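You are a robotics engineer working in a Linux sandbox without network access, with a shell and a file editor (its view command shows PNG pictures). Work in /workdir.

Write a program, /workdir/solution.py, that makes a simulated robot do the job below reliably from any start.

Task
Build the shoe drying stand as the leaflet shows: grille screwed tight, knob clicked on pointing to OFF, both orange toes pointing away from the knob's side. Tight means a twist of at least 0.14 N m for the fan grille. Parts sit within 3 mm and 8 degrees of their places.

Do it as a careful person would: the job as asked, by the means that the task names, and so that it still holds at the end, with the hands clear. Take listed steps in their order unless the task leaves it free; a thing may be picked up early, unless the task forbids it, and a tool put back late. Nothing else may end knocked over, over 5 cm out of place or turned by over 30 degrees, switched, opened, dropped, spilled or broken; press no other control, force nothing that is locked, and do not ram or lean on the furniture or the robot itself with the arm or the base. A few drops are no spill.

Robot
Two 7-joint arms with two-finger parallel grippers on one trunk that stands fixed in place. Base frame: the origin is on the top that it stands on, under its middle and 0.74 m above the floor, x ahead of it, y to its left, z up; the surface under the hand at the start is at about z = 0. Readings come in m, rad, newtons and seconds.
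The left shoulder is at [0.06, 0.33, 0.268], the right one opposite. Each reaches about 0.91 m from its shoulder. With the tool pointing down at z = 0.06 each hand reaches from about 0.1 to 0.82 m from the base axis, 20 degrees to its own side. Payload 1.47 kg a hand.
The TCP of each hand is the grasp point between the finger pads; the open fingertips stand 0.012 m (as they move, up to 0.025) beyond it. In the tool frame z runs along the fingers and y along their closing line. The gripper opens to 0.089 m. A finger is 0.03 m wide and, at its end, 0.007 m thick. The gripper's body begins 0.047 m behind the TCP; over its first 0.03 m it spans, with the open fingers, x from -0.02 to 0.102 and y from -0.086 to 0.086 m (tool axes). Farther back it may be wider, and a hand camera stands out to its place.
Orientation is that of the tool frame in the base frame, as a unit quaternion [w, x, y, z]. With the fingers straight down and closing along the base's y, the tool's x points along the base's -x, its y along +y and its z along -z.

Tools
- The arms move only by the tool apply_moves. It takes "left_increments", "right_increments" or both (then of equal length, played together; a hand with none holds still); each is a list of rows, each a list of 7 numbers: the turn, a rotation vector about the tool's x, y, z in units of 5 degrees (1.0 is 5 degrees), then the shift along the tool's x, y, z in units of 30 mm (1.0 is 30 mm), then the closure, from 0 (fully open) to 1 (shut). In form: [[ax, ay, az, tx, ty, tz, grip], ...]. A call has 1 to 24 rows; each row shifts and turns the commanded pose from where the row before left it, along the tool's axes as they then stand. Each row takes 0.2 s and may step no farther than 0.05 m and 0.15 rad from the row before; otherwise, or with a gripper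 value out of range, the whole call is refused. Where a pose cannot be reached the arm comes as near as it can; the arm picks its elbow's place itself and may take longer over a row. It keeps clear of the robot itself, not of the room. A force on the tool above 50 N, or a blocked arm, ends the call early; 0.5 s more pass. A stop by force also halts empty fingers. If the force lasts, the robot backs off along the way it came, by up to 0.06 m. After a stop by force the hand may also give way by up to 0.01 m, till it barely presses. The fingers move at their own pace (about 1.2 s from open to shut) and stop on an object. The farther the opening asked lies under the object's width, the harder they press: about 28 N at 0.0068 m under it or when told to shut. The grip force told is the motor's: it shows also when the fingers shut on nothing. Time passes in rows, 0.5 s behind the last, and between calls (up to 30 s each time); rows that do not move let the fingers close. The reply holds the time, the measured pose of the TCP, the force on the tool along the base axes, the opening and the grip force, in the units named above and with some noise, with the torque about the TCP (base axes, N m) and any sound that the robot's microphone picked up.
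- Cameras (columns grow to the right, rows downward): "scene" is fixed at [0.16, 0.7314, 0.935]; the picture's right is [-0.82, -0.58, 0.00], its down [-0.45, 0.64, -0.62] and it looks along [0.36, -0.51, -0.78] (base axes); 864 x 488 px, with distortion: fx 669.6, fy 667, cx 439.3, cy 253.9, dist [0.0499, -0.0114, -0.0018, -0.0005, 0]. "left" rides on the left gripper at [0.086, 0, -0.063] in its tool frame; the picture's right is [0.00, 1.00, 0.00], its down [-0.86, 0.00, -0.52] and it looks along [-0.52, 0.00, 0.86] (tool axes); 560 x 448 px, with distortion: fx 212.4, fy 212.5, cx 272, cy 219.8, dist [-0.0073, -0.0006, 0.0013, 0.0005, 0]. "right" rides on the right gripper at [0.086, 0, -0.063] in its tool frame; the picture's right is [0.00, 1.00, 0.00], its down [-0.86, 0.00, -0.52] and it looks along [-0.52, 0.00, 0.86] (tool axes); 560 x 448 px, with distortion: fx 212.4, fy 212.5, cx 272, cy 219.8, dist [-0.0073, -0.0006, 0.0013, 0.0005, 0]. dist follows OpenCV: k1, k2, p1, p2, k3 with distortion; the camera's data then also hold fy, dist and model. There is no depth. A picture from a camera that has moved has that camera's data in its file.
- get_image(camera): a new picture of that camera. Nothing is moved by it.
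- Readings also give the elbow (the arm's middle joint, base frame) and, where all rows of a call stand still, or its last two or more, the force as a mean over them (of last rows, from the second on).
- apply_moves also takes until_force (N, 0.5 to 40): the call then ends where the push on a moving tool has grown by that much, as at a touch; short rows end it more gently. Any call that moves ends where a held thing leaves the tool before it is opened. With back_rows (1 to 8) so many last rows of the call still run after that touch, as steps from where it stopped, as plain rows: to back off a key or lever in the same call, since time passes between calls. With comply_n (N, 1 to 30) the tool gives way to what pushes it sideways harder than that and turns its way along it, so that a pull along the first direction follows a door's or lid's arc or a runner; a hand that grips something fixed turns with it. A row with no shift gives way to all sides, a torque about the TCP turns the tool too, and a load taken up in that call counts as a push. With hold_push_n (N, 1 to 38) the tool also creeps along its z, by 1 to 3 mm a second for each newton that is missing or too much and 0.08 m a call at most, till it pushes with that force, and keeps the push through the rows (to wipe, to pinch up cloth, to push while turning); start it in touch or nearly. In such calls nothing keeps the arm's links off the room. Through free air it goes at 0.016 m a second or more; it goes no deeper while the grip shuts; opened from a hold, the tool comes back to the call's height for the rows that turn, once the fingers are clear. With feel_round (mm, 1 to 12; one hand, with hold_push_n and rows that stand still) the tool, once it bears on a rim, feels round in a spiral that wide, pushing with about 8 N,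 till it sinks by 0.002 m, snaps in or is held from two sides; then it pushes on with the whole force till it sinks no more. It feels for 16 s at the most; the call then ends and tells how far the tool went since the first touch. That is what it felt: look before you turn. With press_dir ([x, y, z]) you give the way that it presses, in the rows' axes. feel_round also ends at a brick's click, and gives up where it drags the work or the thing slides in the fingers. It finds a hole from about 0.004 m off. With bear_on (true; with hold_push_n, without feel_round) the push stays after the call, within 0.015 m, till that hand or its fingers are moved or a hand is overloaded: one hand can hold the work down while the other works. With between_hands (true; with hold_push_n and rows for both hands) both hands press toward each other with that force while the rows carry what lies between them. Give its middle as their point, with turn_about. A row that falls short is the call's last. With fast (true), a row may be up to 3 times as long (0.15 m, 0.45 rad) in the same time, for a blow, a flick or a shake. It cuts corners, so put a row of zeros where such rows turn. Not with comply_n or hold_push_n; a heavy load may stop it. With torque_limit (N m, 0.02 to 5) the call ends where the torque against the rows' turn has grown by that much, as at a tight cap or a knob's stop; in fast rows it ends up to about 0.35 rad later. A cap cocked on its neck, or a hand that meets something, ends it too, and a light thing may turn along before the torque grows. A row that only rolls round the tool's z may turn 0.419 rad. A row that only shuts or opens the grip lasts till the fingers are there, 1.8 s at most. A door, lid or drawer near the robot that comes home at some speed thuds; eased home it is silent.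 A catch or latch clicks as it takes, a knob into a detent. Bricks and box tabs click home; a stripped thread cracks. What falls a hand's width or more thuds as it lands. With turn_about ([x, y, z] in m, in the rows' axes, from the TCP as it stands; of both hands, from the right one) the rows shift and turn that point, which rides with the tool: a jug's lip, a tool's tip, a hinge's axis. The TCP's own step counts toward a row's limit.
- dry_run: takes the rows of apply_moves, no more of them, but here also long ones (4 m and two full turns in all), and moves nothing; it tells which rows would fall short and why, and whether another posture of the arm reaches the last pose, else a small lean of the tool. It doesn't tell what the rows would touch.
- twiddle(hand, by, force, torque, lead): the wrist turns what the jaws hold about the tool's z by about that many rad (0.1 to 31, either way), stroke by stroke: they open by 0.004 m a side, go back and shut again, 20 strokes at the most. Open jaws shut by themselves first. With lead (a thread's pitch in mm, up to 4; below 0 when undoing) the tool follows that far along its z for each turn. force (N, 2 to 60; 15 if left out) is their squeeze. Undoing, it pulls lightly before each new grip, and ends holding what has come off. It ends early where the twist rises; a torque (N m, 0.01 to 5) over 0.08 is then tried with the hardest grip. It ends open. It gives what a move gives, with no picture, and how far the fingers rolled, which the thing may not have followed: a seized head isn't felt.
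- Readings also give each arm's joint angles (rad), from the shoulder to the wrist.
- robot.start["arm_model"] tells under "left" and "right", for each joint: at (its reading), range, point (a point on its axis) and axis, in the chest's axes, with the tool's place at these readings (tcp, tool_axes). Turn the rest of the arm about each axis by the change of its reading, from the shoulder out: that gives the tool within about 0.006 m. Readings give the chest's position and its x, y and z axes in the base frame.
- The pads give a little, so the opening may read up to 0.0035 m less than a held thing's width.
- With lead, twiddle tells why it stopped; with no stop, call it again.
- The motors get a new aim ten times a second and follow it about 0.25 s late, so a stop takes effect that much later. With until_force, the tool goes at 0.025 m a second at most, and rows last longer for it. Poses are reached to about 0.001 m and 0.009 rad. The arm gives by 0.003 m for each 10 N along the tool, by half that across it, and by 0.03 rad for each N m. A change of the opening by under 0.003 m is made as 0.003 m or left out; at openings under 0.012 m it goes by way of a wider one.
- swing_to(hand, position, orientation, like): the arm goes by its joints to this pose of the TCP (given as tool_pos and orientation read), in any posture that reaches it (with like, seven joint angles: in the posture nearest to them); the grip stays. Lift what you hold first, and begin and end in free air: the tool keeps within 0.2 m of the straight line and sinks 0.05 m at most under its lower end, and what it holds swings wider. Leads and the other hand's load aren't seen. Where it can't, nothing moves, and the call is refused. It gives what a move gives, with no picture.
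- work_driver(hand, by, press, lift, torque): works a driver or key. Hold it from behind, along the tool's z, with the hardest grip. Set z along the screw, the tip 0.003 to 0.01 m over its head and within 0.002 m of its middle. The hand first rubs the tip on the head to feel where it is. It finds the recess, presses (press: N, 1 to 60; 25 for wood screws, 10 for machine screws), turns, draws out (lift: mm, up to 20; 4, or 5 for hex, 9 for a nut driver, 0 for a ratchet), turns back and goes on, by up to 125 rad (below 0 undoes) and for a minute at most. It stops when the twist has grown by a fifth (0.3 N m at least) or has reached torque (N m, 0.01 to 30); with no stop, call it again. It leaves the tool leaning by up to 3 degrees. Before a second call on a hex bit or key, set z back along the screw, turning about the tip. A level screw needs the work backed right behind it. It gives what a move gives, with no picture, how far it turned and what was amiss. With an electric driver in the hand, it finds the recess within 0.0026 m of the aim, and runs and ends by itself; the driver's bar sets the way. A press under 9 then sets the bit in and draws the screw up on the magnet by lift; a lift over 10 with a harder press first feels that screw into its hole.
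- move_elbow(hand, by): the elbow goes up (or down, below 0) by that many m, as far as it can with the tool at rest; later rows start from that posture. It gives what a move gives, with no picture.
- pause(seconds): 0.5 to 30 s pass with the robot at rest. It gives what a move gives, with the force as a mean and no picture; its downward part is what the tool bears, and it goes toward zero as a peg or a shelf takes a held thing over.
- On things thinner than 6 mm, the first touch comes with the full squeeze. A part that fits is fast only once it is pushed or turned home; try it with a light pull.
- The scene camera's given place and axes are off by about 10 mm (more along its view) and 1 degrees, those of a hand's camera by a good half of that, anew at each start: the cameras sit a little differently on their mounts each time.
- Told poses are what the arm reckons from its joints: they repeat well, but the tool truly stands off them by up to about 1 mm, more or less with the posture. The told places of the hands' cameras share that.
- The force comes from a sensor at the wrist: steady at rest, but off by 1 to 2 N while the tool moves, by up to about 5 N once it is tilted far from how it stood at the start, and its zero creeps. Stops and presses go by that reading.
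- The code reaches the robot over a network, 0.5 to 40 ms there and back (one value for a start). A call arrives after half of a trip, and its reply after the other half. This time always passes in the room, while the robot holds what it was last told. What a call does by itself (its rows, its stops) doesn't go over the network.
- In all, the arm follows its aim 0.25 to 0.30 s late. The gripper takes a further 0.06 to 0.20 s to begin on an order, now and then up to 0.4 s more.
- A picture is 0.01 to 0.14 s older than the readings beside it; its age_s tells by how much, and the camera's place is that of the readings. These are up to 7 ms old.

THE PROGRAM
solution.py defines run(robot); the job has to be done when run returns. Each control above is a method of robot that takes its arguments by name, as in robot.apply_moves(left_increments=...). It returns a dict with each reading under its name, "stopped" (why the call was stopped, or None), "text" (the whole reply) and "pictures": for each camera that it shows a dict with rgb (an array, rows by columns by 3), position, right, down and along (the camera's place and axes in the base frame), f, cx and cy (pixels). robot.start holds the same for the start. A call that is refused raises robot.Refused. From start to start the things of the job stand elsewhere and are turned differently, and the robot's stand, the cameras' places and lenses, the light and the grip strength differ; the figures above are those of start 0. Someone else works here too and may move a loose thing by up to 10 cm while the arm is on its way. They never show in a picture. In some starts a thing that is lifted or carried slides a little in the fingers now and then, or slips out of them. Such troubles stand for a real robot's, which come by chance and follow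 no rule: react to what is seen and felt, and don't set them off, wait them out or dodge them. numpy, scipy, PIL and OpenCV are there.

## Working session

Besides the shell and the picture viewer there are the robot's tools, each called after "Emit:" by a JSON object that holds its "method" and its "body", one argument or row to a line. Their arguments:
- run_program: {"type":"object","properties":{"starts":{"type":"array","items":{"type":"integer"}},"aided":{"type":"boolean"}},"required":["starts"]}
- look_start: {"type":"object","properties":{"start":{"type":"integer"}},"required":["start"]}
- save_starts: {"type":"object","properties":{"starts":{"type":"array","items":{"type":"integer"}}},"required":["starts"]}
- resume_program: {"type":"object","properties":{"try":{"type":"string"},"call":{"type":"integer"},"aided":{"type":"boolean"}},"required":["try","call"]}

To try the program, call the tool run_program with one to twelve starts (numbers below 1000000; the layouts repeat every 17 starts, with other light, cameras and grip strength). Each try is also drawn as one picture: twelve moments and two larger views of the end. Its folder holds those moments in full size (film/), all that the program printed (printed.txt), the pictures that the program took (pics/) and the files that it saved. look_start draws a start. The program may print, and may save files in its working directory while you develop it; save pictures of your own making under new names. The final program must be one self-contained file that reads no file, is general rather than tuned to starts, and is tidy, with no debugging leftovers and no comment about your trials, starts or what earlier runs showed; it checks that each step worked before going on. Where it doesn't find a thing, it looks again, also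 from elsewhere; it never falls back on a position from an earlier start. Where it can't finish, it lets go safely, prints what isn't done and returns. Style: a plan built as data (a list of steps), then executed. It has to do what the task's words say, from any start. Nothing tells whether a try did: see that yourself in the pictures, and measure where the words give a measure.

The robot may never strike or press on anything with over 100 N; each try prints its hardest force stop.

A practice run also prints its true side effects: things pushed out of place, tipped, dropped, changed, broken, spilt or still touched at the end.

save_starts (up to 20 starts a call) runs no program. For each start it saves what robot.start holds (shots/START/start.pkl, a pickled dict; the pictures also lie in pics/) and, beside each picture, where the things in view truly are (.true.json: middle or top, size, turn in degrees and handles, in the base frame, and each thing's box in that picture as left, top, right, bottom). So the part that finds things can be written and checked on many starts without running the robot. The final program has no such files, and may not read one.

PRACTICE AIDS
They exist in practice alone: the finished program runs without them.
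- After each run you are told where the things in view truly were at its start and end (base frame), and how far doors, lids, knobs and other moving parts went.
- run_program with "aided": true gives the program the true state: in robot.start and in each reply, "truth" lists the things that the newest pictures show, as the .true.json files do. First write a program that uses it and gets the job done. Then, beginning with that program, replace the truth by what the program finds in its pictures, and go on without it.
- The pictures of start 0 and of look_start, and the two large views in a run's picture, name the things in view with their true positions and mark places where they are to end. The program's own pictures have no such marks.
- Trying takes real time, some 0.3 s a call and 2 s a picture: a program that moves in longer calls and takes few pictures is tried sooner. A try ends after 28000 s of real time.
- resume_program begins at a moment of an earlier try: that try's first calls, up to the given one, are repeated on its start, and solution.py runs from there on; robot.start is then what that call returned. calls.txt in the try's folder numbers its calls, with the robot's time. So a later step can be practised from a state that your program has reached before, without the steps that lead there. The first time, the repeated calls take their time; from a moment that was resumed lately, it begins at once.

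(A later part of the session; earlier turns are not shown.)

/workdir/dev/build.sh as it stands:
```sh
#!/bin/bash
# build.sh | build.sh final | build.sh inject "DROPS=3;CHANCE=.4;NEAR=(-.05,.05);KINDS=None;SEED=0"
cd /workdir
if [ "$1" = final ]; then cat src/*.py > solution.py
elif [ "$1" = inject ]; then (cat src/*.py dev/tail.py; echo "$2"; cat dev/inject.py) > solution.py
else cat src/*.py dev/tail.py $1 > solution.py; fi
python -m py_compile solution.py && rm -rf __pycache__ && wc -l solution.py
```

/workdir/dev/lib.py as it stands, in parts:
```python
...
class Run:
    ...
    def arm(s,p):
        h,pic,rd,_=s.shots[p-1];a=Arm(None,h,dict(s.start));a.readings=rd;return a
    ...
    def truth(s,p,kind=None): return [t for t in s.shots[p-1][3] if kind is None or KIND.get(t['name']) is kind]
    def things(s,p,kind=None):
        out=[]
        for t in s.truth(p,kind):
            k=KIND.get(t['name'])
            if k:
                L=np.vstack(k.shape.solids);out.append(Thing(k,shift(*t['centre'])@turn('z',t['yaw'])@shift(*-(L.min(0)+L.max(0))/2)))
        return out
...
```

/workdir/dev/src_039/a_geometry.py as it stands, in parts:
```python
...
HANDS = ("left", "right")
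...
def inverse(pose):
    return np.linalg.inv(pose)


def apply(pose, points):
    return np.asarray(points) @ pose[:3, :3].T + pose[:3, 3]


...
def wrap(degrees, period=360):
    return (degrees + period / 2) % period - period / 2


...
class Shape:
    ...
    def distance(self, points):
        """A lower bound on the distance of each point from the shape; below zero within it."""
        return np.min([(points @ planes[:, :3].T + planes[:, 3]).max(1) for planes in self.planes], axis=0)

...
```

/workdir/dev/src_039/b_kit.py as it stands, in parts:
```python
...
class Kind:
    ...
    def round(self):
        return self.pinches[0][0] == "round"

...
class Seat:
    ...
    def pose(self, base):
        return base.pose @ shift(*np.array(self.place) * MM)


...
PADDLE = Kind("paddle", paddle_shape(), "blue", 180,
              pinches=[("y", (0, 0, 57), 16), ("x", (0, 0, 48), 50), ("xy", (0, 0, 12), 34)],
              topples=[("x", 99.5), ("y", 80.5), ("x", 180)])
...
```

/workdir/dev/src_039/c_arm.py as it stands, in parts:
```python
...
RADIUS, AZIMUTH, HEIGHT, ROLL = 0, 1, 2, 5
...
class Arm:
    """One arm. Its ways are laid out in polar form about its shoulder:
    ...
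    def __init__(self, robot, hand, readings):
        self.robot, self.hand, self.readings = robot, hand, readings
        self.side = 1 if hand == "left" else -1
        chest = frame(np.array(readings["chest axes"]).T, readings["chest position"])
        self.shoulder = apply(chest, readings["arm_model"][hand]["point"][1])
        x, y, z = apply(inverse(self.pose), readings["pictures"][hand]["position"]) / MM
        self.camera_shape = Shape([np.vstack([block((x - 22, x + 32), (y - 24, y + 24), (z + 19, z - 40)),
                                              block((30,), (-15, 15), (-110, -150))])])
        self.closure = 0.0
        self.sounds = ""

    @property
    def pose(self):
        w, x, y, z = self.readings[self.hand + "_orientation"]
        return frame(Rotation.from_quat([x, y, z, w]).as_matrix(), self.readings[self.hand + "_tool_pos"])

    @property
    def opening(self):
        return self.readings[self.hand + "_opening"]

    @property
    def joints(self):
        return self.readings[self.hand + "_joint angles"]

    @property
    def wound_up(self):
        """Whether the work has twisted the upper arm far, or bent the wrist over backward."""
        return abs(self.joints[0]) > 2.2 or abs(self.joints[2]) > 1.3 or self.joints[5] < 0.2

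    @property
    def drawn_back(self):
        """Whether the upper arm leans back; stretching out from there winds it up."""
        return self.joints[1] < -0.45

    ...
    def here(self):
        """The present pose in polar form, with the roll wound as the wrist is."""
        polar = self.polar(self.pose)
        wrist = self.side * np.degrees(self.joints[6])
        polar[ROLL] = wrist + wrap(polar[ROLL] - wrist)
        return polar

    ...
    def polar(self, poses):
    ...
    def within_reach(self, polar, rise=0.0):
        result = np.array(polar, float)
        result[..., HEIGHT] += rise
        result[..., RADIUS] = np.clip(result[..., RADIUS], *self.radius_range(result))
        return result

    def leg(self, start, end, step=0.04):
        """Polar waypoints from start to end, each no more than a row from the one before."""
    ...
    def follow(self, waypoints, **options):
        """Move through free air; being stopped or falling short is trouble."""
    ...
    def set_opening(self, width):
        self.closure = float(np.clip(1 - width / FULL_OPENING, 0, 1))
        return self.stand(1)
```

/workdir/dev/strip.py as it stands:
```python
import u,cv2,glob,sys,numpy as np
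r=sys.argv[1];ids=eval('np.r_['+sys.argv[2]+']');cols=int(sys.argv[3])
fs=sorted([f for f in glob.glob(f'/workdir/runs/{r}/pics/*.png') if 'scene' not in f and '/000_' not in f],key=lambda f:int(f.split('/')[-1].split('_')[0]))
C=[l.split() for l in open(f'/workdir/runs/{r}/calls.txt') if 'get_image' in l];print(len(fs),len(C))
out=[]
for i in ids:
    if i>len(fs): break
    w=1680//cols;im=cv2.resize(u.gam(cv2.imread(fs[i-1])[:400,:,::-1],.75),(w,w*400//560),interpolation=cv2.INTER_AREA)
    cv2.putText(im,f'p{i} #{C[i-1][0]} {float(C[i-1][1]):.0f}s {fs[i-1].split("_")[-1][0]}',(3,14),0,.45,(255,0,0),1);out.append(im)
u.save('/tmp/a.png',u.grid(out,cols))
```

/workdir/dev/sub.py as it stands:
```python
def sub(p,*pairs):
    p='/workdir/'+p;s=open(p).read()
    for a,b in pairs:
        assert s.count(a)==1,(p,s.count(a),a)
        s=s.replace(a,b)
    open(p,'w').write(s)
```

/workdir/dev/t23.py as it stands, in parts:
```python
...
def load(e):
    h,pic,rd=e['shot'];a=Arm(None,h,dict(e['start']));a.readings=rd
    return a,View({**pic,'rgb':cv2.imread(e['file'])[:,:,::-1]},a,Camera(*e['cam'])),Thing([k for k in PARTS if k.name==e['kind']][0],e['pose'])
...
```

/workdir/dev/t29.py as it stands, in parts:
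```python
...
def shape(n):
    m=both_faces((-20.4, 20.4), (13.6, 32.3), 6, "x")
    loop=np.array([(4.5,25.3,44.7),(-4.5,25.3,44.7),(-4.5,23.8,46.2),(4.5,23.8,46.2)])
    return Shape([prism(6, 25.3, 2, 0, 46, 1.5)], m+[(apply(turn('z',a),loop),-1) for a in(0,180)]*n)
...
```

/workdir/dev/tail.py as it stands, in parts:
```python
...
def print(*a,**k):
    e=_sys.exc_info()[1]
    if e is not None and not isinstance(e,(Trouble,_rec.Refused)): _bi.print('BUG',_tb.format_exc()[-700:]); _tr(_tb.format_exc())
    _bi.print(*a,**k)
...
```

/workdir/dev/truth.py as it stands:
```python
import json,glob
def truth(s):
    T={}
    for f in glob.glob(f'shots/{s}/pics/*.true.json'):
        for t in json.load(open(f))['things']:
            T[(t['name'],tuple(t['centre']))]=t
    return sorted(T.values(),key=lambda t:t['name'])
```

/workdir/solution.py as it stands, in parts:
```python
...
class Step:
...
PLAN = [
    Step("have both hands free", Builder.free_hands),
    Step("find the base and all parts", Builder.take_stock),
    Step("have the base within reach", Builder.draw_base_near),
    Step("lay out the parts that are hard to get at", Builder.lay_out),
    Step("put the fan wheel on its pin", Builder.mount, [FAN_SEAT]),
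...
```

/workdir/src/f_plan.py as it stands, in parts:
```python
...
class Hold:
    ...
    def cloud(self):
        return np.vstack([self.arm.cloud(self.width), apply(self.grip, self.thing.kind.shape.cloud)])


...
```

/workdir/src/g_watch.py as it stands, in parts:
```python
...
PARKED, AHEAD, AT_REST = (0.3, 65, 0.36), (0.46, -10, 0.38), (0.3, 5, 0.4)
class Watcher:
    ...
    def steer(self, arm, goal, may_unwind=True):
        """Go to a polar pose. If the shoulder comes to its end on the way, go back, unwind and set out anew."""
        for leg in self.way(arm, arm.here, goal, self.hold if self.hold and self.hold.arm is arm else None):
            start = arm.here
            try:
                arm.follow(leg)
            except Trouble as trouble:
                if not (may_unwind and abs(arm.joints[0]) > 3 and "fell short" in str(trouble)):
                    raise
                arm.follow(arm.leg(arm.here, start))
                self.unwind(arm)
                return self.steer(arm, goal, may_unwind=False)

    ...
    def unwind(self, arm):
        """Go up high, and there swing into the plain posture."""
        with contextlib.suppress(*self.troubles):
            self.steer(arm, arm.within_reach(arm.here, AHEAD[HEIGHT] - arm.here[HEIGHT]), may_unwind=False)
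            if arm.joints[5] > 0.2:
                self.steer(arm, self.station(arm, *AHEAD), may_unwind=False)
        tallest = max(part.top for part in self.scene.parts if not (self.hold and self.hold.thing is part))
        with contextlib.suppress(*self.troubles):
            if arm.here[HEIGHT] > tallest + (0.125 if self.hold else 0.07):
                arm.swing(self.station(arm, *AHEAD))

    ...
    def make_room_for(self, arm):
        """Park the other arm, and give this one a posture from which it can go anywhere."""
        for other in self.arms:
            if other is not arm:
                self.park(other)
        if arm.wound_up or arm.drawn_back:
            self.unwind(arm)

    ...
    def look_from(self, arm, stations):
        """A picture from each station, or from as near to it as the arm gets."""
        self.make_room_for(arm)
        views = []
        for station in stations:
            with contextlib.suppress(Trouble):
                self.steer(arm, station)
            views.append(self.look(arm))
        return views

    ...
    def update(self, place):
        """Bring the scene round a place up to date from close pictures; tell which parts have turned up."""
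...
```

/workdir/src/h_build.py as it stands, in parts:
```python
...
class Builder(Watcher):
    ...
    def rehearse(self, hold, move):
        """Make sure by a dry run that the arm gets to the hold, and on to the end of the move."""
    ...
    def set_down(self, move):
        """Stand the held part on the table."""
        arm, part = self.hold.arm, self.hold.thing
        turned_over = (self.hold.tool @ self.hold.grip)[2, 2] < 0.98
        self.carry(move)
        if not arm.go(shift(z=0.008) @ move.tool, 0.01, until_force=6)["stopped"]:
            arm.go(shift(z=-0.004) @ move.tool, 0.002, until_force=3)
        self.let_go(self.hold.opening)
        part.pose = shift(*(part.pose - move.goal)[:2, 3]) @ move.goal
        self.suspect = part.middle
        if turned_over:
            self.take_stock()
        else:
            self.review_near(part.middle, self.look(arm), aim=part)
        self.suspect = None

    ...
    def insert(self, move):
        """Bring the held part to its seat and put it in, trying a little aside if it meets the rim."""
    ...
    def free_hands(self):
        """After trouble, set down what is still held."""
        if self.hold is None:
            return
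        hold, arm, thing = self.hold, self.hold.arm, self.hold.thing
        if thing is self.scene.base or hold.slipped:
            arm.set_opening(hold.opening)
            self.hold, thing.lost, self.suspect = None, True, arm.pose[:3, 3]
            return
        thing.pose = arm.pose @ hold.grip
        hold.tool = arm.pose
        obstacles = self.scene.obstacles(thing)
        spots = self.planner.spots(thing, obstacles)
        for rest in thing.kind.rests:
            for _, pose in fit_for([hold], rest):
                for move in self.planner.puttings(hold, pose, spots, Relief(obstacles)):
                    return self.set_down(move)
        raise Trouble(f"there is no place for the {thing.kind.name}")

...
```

```bash
cd /workdir; python - <<'EOF'
import pickle,numpy as np
st=pickle.load(open('shots/67/start.pkl','rb'))
m=st['arm_model']['left']
for k in m: print(k,np.round(m[k],3).tolist() if not isinstance(m[k],str) else m[k])
EOF
ls dev; grep -h "out of reach" runs/0[2-4]*/trace.txt | sed 's/.*(row [0-9]*: //' | cut -c1-40 | sort | uniq -c
```

```text
at [1.429, -0.808, -0.787, 2.161, -0.54, 1.61, -2.342]
range [[-3.054, 3.054], [-2.025, 2.059], [-3.054, 3.054], [-0.052, 3.159], [-3.054, 3.054], [-1.658, 3.107], [-3.054, 3.054]]
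point [[0.06, 0.33, 0.0], [0.06, 0.33, 0.0], [0.03, 0.54, 0.202], [0.071, 0.52, 0.229], [0.336, 0.304, 0.309], [0.336, 0.304, 0.309], [0.389, 0.25, 0.212]]
axis [[0.0, 0.0, -1.0], [0.99, 0.141, 0.0], [0.102, -0.716, -0.691], [0.63, 0.584, -0.512], [-0.697, 0.716, -0.04], [0.717, 0.698, 0.002], [-0.002, -0.001, 1.0]]
ba.py
build.sh
cal0.npy
calib2.py
calib_check.py
calls.py
crook.py
data.py
dims.py
doubt.py
ex_base.py
ex_survey.py
final_028.py
final_033.py
final_039.py
inject.py
joints.py
jstat.py
layouts.py
lib.py
lint.py
mkroom.py
models.py
mont.py
o.png
off.py
offs.py
offs2.py
p3.txt
par.json
ref.pkl
regauge.pkl
regauge_res.pkl
regauge_res0.0005.pkl
regauge_res0.pkl
replay.py
restage_sim.py
room.pkl
rum.sh
showfit.py
src_021
src_027
src_031
src_034
src_039
stats.py
strip.py
sub.py
t.py
t10.py
t11.py
t12.py
t13.py
t14.py
t15.py
t16.py
t17.py
t18.py
t19.py
t2.py
t20.py
t21.py
t22.py
t23.py
t24.py
t25.py
t26.py
t27.py
t28.py
t29.py
t3.py
t30.py
t4.py
t5.py
t6.py
t7.py
t8.py
t9.py
t_base3.py
t_base4.py
t_below.py
t_cal.py
t_cls.py
t_col.py
t_duct.py
t_duct2.py
t_duct3.py
t_find.py
t_held.py
t_knob.py
t_knob2.py
t_one.py
t_parts.py
t_parts3.py
t_plan.py
t_rum.py
t_seat.py
t_seat2.py
t_seed.py
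t_state.py
t_topple.py
tail.py
tr.sh
truth.py
u.py
     24 joint 1 at its end (1 is at the shoulder
      1 joint 5 at its end (1 is at the shoulder
      1 joint 5, 7 at its end (1 is at the shoul
      1 joint 6 at its end (1 is at the shoulder
     34 joint 6, 7 at its end (1 is at the shoul
      1 the arm would meet the robot's body; shoTraceback (most recent call last):
  File "<stdin>", line 4, in <module>
    return _wrapfunc(a, 'round', decimals=decimals, out=out)
    return _wrapit(obj, method, *args, **kwds)
    result = getattr(arr, method)(*args, **kwds)
numpy._core._exceptions._UFuncOutputCastingError: Cannot cast ufunc 'multiply' output from dtype('float64') to dtype('bool') with casting rule 'same_kind'
```

```bash
cd /workdir; python - <<'EOF'
import pickle,sys
sys.path.insert(0,'dev')
from lib import *
R=Run('043_start67')
for i,(n,kw,r) in enumerate(R.L,1):
    if (573<=i<=577 or 586<=i<=590 or 600<=i<=606 or 616<=i<=621) and n!='dry_run':
        print(i,n[:5],r['left_tool_pos'],r['left_ft_force'],r['left_torque'],r['left_opening'],[ (t['centre'],t['yaw'],t.get('tilt')) for t in r.get('truth',[]) if t['name']=='glove paddle' and t['centre'][0]>.6] if n=='get_image' else '')
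EOF
cd dev; python strip.py 043_start67 "101:119" 6; grep -n "def hand_shape" -A28 ../src/b_kit.py
```

```text
573 apply [0.7693, 0.3552, 0.2004] [-0.1, 1.0, -1.0] [-0.14, -0.06, -0.05] 0.048 
574 apply [0.774, 0.3546, 0.1] [0.3, 0.7, 11.7] [-0.53, -0.21, -0.02] 0.0492 
575 apply [0.774, 0.3545, 0.0996] [1.6, 0.3, 22.2] [-0.87, -0.36, -0.07] 0.0504 
576 apply [0.7687, 0.3545, 0.1752] [-0.3, 1.2, -0.8] [-0.16, -0.09, -0.05] 0.048 
123 124
146:def hand_shape(opening):
147-    """The gripper with its linkage and wrist, in the tool's frame."""
148-    y, tip = opening / 2, fingertip(opening)
149-    solids = [block((-20, 20), (-56, 56), (-47, -150)), block((-60, 38), (-45, 45), (-100, -160)),
150-              drum(46, -290, -160, steps=12)]
151-    for side in (1, -1):
152-        solids += [block((-15, 15), (side * y, side * (y + 7)), (tip, tip - 10)),
153-                   block((-16, 16), (side * y, side * (y + 13)), (tip - 7, tip - 42)),
154-                   np.vstack([block((-12, 12), (side * (y + 1), side * (y + 18)), (tip - 38,)),
155-                              block((-12, 12), (side * (y + 26),), (tip - 50,)),
156-                              block((-12, 12), (side * 10, side * (y + 42)), (tip - 70, tip - 78))])]
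157-    return Shape(solids)
158-
159-
160-def duct(name, body, colour, *more_pinches):
161-    return Kind(name, duct_shape(body), colour, 90,
162-                pinches=[("xy", (0, 0, body - 12), 34), ("xy", (0, 0, 16), 34), *more_pinches],
163-                topples=[("x", 90), ("x", 180)], spots=[((0, 0, body + 16), "black")])
164-
165-
166-BASE = Kind("base", base_shape(), "black", pinches=[("round", (*HOUSING, 68), 53)])
167-BARE_DECK = Kind("deck", Shape([block((-154, 154), (-74, 74), (DECK - 1, DECK))]))
168-FITTINGS = Kind("fittings on the deck", Shape([solid / MM for solid in BASE.shape.solids[1:]]))
169-LEAFLET = Kind("leaflet", leaflet_shape(), spots=[
170-    (apply(turn("x", 62), (x, y, 0)), colour) for x, y, colour in
171-    [(75, 68, "orange"), (125, 68, "orange"), (49, 28, "blue"), (152, 28, "blue"), (50, 58, "black"),
172-     (100, 60, "black"), (150, 58, "black"), (15, 45, "light"), (185, 45, "light"), (150, 92, "light")]])
173-WALL = Kind("wall behind the leaflet", Shape([block((-1500, 1500), (275, 700), (0, 900))]))
174-ROOM_TO_WORK = Kind("room to work", Shape([drum(140, 0, 10, steps=16)]))Traceback (most recent call last):
  File "<stdin>", line 7, in <module>
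KeyError: 'left_tool_pos'
```

View /tmp/a.png

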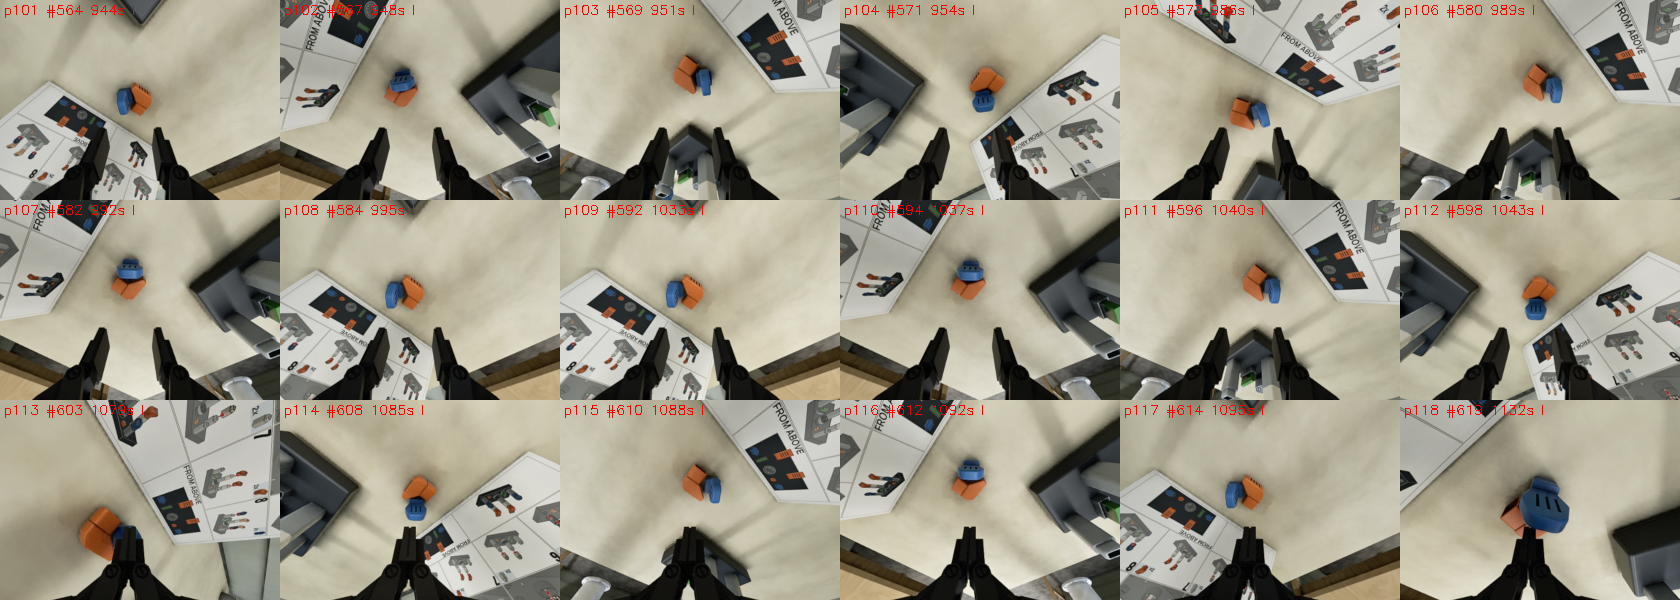

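```bash
cd /workdir; python - <<'EOF'
import pickle,sys
sys.path.insert(0,'dev')
from lib import *
R=Run('043_start67');a=Arm(None,'left',dict(R.start))
pad=min(R.things(112,PADDLE),key=lambda t:-t.pose[0,3])
T=[t for t in R.things(112) if t.pose[2,3]>.05]
for i,(n,kw,r) in enumerate(R.L,1):
    pics=a.readings['pictures'];a.readings.update(r);a.readings['pictures']=pics
    if (573<=i<=575 or 586<=i<=589 or 600<=i<=606 or 616<=i<=621) and n=='apply_moves':
        C=apply(a.pose,a.cloud(a.opening))
        print(i,r['left_tool_pos'],r['left_ft_force'],r['left_torque'],r['left_opening'],'dist to paddle',round(1e3*pad.kind.shape.distance(apply(inverse(pad.pose),C)).min(),1),'stack',min([round(1e3*t.kind.shape.distance(apply(inverse(t.pose),C)).min(),1) for t in T],default=None))
for p in (104,112,113,114): print(p,[(t['name'],t['centre'],t['yaw'],t.get('tilt')) for t in R.truth(p) if t['name'] in('glove paddle','shoe nozzle')])
EOF
```

```text
573 [0.7693, 0.3552, 0.2004] [-0.1, 1.0, -1.0] [-0.14, -0.06, -0.05] 0.048 dist to paddle 98.0 stack 120.7
574 [0.774, 0.3546, 0.1] [0.3, 0.7, 11.7] [-0.53, -0.21, -0.02] 0.0492 dist to paddle -1.1 stack 113.4
575 [0.774, 0.3545, 0.0996] [1.6, 0.3, 22.2] [-0.87, -0.36, -0.07] 0.0504 dist to paddle -1.4 stack 112.5
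586 [0.7662, 0.3575, 0.2] [-0.2, 1.0, -1.0] [-0.13, -0.07, -0.05] 0.048 dist to paddle 93.4 stack 77.0
587 [0.7694, 0.3569, 0.095] [-1.4, 0.2, 9.1] [-0.35, -0.28, -0.09] 0.0492 dist to paddle -0.5 stack 88.4
588 [0.7696, 0.3557, 0.0944] [-0.2, -0.1, 15.4] [-0.6, -0.39, -0.14] 0.0499 dist to paddle -0.9 stack 87.7
589 [0.7676, 0.3575, 0.1846] [-0.2, 1.2, -1.1] [-0.16, -0.08, -0.05] 0.048 dist to paddle 82.3 stack 76.5
600 [0.7599, 0.3594, 0.2001] [0.0, 1.4, -1.6] [-0.16, -0.15, -0.14] 0.048 dist to paddle 88.8 stack 112.5
601 [0.76, 0.3587, 0.0879] [-0.4, 1.6, 0.9] [-0.25, -0.2, -0.17] 0.0485 dist to paddle -0.1 stack 97.8
602 [0.7636, 0.3589, 0.1019] [-1.9, 1.5, 15.0] [-0.37, -0.3, -0.18] 0.0 dist to paddle 11.7 stack 102.6
604 [0.7645, 0.3582, 0.1024] [-0.2, 1.7, 1.1] [-0.23, -0.19, -0.17] 0.0 dist to paddle 10.4 stack 102.4
605 [0.7648, 0.3584, 0.1923] [0.2, 1.7, -2.1] [-0.18, -0.18, -0.17] 0.0 dist to paddle 86.3 stack 111.0
606 [0.7645, 0.3587, 0.2] [0.3, 1.5, -1.7] [-0.16, -0.14, -0.15] 0.0 dist to paddle 94.0 stack 113.9
616 [0.75, 0.3502, 0.2003] [-0.7, 0.8, 0.0] [-0.14, -0.1, 0.01] 0.0 dist to paddle 96.0 stack 130.8
617 [0.7653, 0.3503, 0.085] [-0.8, 0.4, -0.8] [-0.06, -0.11, 0.0] 0.0 dist to paddle 6.2 stack 132.0
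618 [0.7654, 0.3502, 0.0837] [-0.7, 0.4, -0.7] [-0.07, -0.11, 0.01] 0.0 dist to paddle 6.1 stack 132.5
620 [0.764, 0.3508, 0.0667] [-0.4, 0.4, -0.6] [-0.05, -0.06, 0.01] 0.0 dist to paddle 7.3 stack 131.0
621 [0.7647, 0.3507, 0.0581] [-0.7, 0.5, -0.1] [-0.07, -0.09, 0.01] 0.0 dist to paddle 6.8 stack 134.7
104 [('shoe nozzle', [0.766, 0.35, 0.017], 12.0, 90), ('glove paddle', [0.783, 0.322, 0.04], 53.0, 0), ('shoe nozzle', [0.638, 0.155, 0.216], -90.0, 0), ('glove paddle', [0.326, 0.079, 0.04], 150.0, 0)]
112 [('shoe nozzle', [0.766, 0.35, 0.017], 12.0, 90), ('glove paddle', [0.785, 0.323, 0.04], 44.0, 0), ('shoe nozzle', [0.638, 0.155, 0.216], -90.0, 0), ('glove paddle', [0.326, 0.079, 0.04], 150.0, 0)]
113 [('shoe nozzle', [0.765, 0.35, 0.017], 4.0, 90), ('glove paddle', [0.78, 0.329, 0.043], 44.0, 12), ('shoe nozzle', [0.638, 0.155, 0.216], -90.0, 0), ('glove paddle', [0.326, 0.079, 0.04], 150.0, 0)]
114 [('shoe nozzle', [0.765, 0.35, 0.017], 13.0, 90), ('glove paddle', [0.786, 0.322, 0.04], 44.0, 0), ('shoe nozzle', [0.638, 0.155, 0.216], -90.0, 0), ('glove paddle', [0.326, 0.079, 0.04], 150.0, 0)]
```

```bash
cd /workdir; python - <<'EOF'
import pickle,sys
sys.path.insert(0,'dev')
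from lib import *
D=[];flip=collections.Counter()
for f in sorted(glob.glob('runs/0[2-4]*/rec.pkl')):
    st,L=pickle.load(open(f,'rb'))
    if 'arm_model' not in st or 'left' not in st['pictures'] or 'right' not in st['pictures']: continue
    for h in HANDS:
        a=Arm(None,h,dict(st))
        for n,kw,r in L:
            if isinstance(r,dict) and h+'_increments' in kw and n=='apply_moves':
                a.readings=r;j=np.degrees(a.joints)*a.side;roll=a.polar(a.pose)[ROLL]
                D.append((wrap(roll-j[6]),wrap(roll-j[6]-j[4])))
                if abs(j[4])>92: flip[f[5:-8],h,a.joints[5]>0]+=1
D=abs(np.array(D));print(len(D),np.percentile(D,[50,99,99.9,100],axis=0));print(flip)
EOF
cat > /tmp/e5.py <<'EOF'
import sys;sys.path.insert(0,'dev')
from sub import sub
sub('src/c_arm.py',
('''        x, y, z = apply(inverse(self.pose), readings["pictures"]''','''        self.joint_ranges = np.array(readings["arm_model"][hand]["range"])
        x, y, z = apply(inverse(self.pose), readings["pictures"]'''),
('''    @property
    def wound_up(self):
        """Whether the work has twisted the upper arm far, or bent the wrist over backward."""
        return abs(self.joints[0]) > 2.2 or abs(self.joints[2]) > 1.3 or self.joints[5] < 0.2
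''','''    @property
    def at_its_end(self):
        """Whether a joint can turn no farther."""
        return abs(self.joint_ranges.T - self.joints).min() < 0.05

    @property
    def turned_over(self):
        """Whether the forearm has rolled onto its back."""
        return abs(self.joints[4]) > 1.6

    @property
    def wound_up(self):
        """Whether the work has twisted the arm far, or bent the wrist over backward."""
        return abs(self.joints[0]) > 2.2 or abs(self.joints[2]) > 1.3 or self.turned_over or self.joints[5] < 0.2
'''),
("np.degrees(self.joints[6])","np.degrees(self.joints[4] + self.joints[6])"))
sub('src/g_watch.py',
("If the shoulder comes to its end","If a joint comes to its end"),
("abs(arm.joints[0]) > 3 and","arm.at_its_end and"),
('''                arm.follow(arm.leg(arm.here, start))
''','''                with contextlib.suppress(Trouble):
                    arm.follow(arm.leg(arm.here, start))
'''),
('''        with contextlib.suppress(*self.troubles):
            self.steer(arm, arm.within_reach(arm.here, AHEAD[HEIGHT] - arm.here[HEIGHT]), may_unwind=False)
            if arm.joints[5] > 0.2:
''','''        high = arm.within_reach(arm.here, AHEAD[HEIGHT] - arm.here[HEIGHT])
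        with contextlib.suppress(*self.troubles):
            if arm.turned_over and arm.joints[5] < 0:       # it then gets up only with the hand leaning inward
                high[3:5] = 0, -20
                arm.follow(arm.leg(arm.here, high))
            self.steer(arm, high, may_unwind=False)
            if arm.joints[5] > 0.2 and not arm.turned_over:
'''))
sub('src/h_build.py',
('''        self.make_room_for(arm)
        self.rehearse(hold, move)
''','''        self.make_room_for(arm)
        if arm.opening > hold.opening + 0.003:
            arm.set_opening(hold.opening)
        self.rehearse(hold, move)
'''),
('''            return
        thing.pose = arm.pose @ hold.grip
''','''            return
        if arm.at_its_end:
            self.unwind(arm)
        thing.pose = arm.pose @ hold.grip
'''),
("turned_over = (self.hold.tool","was_lying = (self.hold.tool"),("        if turned_over:","        if was_lying:"))
EOF
python /tmp/e5.py; cat dev/inject.py
```

```text
35875 [[  4.49   1.82]
 [ 69.21  27.96]
 [165.3   56.78]
 [173.61 103.41]]
Counter({('043_start67', 'left', False): 25, ('027_start16', 'right', True): 18, ('022_start6', 'right', False): 15, ('020_start12', 'right', True): 14, ('032_start116', 'right', True): 12, ('020_start14', 'right', True): 10, ('023_start6', 'right', True): 9, ('020_start13', 'left', True): 7, ('021_start14', 'left', True): 7, ('022_start4', 'right', True): 7, ('023_start4', 'right', True): 7, ('024_start8', 'left', True): 7, ('026_start12', 'left', True): 7, ('026_start14', 'left', True): 7, ('026_start15', 'right', True): 7, ('027_start16', 'left', True): 7, ('030_start121', 'right', True): 7, ('031_start110', 'right', True): 7, ('020_start13', 'right', True): 6, ('021_start14', 'right', True): 6, ('021_start16', 'right',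 True): 6, ('022_start6', 'right', True): 6, ('022_start7', 'left', True): 6, ('022_start7', 'right', True): 6, ('023_start4', 'left', True): 6, ('024_start3', 'left', True): 6, ('024_start5', 'left', True): 6, ('024_start8', 'right', True): 6, ('030_start120', 'right', True): 6, ('030_start123', 'right', True): 6, ('043_start135', 'right', True): 6, ('024_start9', 'left', True): 5, ('030_start123', 'left', True): 5, ('032_start113', 'right', True): 5, ('021_start13', 'left', True): 3, ('030_start122', 'right', True): 3, ('030_start123', 'right', False): 3, ('021_start13', 'left', False): 2, ('021_start13', 'right', True): 2, ('021_start14', 'left', False): 2, ('023_start6', 'right', False): 2, ('021_start13', 'right', False): 1, ('023_start7', 'left', False): 1, ('024_start5', 'left', False): 1, ('026_start12', 'left', False): 1, ('026_start14', 'left', False): 1, ('026_start16', 'right', False): 1, ('027_start16', 'right', False): 1, ('029_start108', 'right', False): 1, ('029_start118', 'right', False): 1, ('030_start120', 'left', False): 1, ('030_start123', 'left', False): 1, ('032_start113', 'right', False): 1, ('043_start135', 'right', False): 1, ('043_start67', 'right', False): 1})


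# practice only: open the fingers somewhere on the way
import os as _os
_rng=None; _left=[DROPS]
_follow=Arm.follow; _carry=Builder.carry; _plan={}
def _carry2(s,move):
    global _rng
    if _rng is None: _rng=np.random.default_rng(int(abs(s.scene.base.pose[0,3])*1e6)+SEED)
    _plan.clear()
    if move.seat and _left[0]>0 and _rng.random()<CHANCE and (KINDS is None or move.seat.kind.name in KINDS):
        _plan.update(b=s,arm=move.hold.arm,near=_rng.uniform(*NEAR),skip=_rng.integers(0,3),move=move)
    try: return _carry(s,move)
    finally: _plan.clear()
def _follow2(s,waypoints,**o):
    if _plan and _plan['arm'] is s and len(waypoints)>2 and np.ptp(s.poses(waypoints)[:,:2,3],axis=0).max()>.03:
        P=s.poses(waypoints); k=np.flatnonzero(beside(_plan['b'].scene.base.pose,P[:,:3,3])<=max(_plan['near'],0))
        if len(k):
            k=min(k[0]+(_plan['skip'] if _plan['near']<=0 else 0),len(P)-1,20); rows=s.rows(list(P[:k+1])); w=_plan['move'].hold.width
            c=float(1-(w+.008)/FULL_OPENING)
            for r in rows[-2:]: r[6]=c
            s.play(rows+[[0.]*6+[c]]); s.stand(1); _left[0]-=1
            _tr('### DROP',_plan['move'].seat.name,'at',apply(inverse(_plan['b'].scene.base.pose),s.pose[:3,3]).round(3)); print('drop',_plan['move'].seat.name,end=': '); _plan.clear()
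            raise Trouble('injected')
    return _follow(s,waypoints,**o)
Builder.carry=_carry2; Arm.follow=_follow2
_update=Watcher.update; _U=[]
def _update2(s,place):
    sc=s.scene; before=[(t.kind.name,t.pose,t.lost) for t in sc.things]; seated=[(SEATS.index(k),sc.things.index(p)) for k,p in sc.seated.items()]
    res=_update(s,place)
    _U.append(dict(before=before,seated=seated,after=[(t.pose,t.lost) for t in sc.things],pics=list(range(_rec.pics-3,_rec.pics+1)),table=np.packbits(sc.table)))
    _pk.dump(_U,open('updates.pkl','wb'))
    for t,(n,p,l) in zip(sc.things,before):
        if t.lost: _tr(f'   U{len(_U)-1} still lost',n)
        elif l or gap(p,t.pose)[0]>.004: _tr(f'   U{len(_U)-1} found',n,'in base',apply(inverse(sc.base.pose),t.middle).round(3),'tilt',round(np.degrees(np.arccos(np.clip(t.pose[2,2],-1,1)))),_err(t))
    return res
Watcher.update=_update2
```

```bash
cd /workdir; cat > dev/wrist.py <<'EOF'

# practice: turn the wrist over on purpose
_W=[]
def _wrist(s):
    if _W: return
    _W.append(1)
    for arm in s.arms:
        k=np.array([1,arm.side,1,arm.side,1,arm.side])
        s.make_room_for(arm);s.steer(arm,k*[.63,4.6,.2,0,0,135])
        for p in [(.61,4.4,.2,4,-50,4.7),(.61,4.4,.18,4,-50,4.7),(.38,4.4,.18,4,-50,5),(.3,-52.8,.18,5,40,-7)]:
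            with contextlib.suppress(Trouble): arm.follow(arm.leg(arm.here,k*p))
        j=arm.joints
        if arm.side>0: s.steer(arm,k*[.49,-52.8,.18,5,40,-7])
        else:
            with contextlib.suppress(Trouble): arm.follow(arm.leg(arm.here,k*[.49,-52.8,.18,5,40,-7]))
            j=arm.joints,arm.at_its_end;s.unwind(arm)
        print('wrist',j,'->',arm.joints)
PLAN.insert(2,Step('wrist',_wrist))
EOF
dev/build.sh inject "DROPS=3;CHANCE=.3;NEAR=(.03,.3);KINDS=None;SEED=7"; cat dev/wrist.py >> solution.py; python -m py_compile solution.py; rm -rf __pycache__; df -h /workdir | tail -1
```

```text
2457 solution.py
/dev/vda        252G  5.4G   76G   7% /
```

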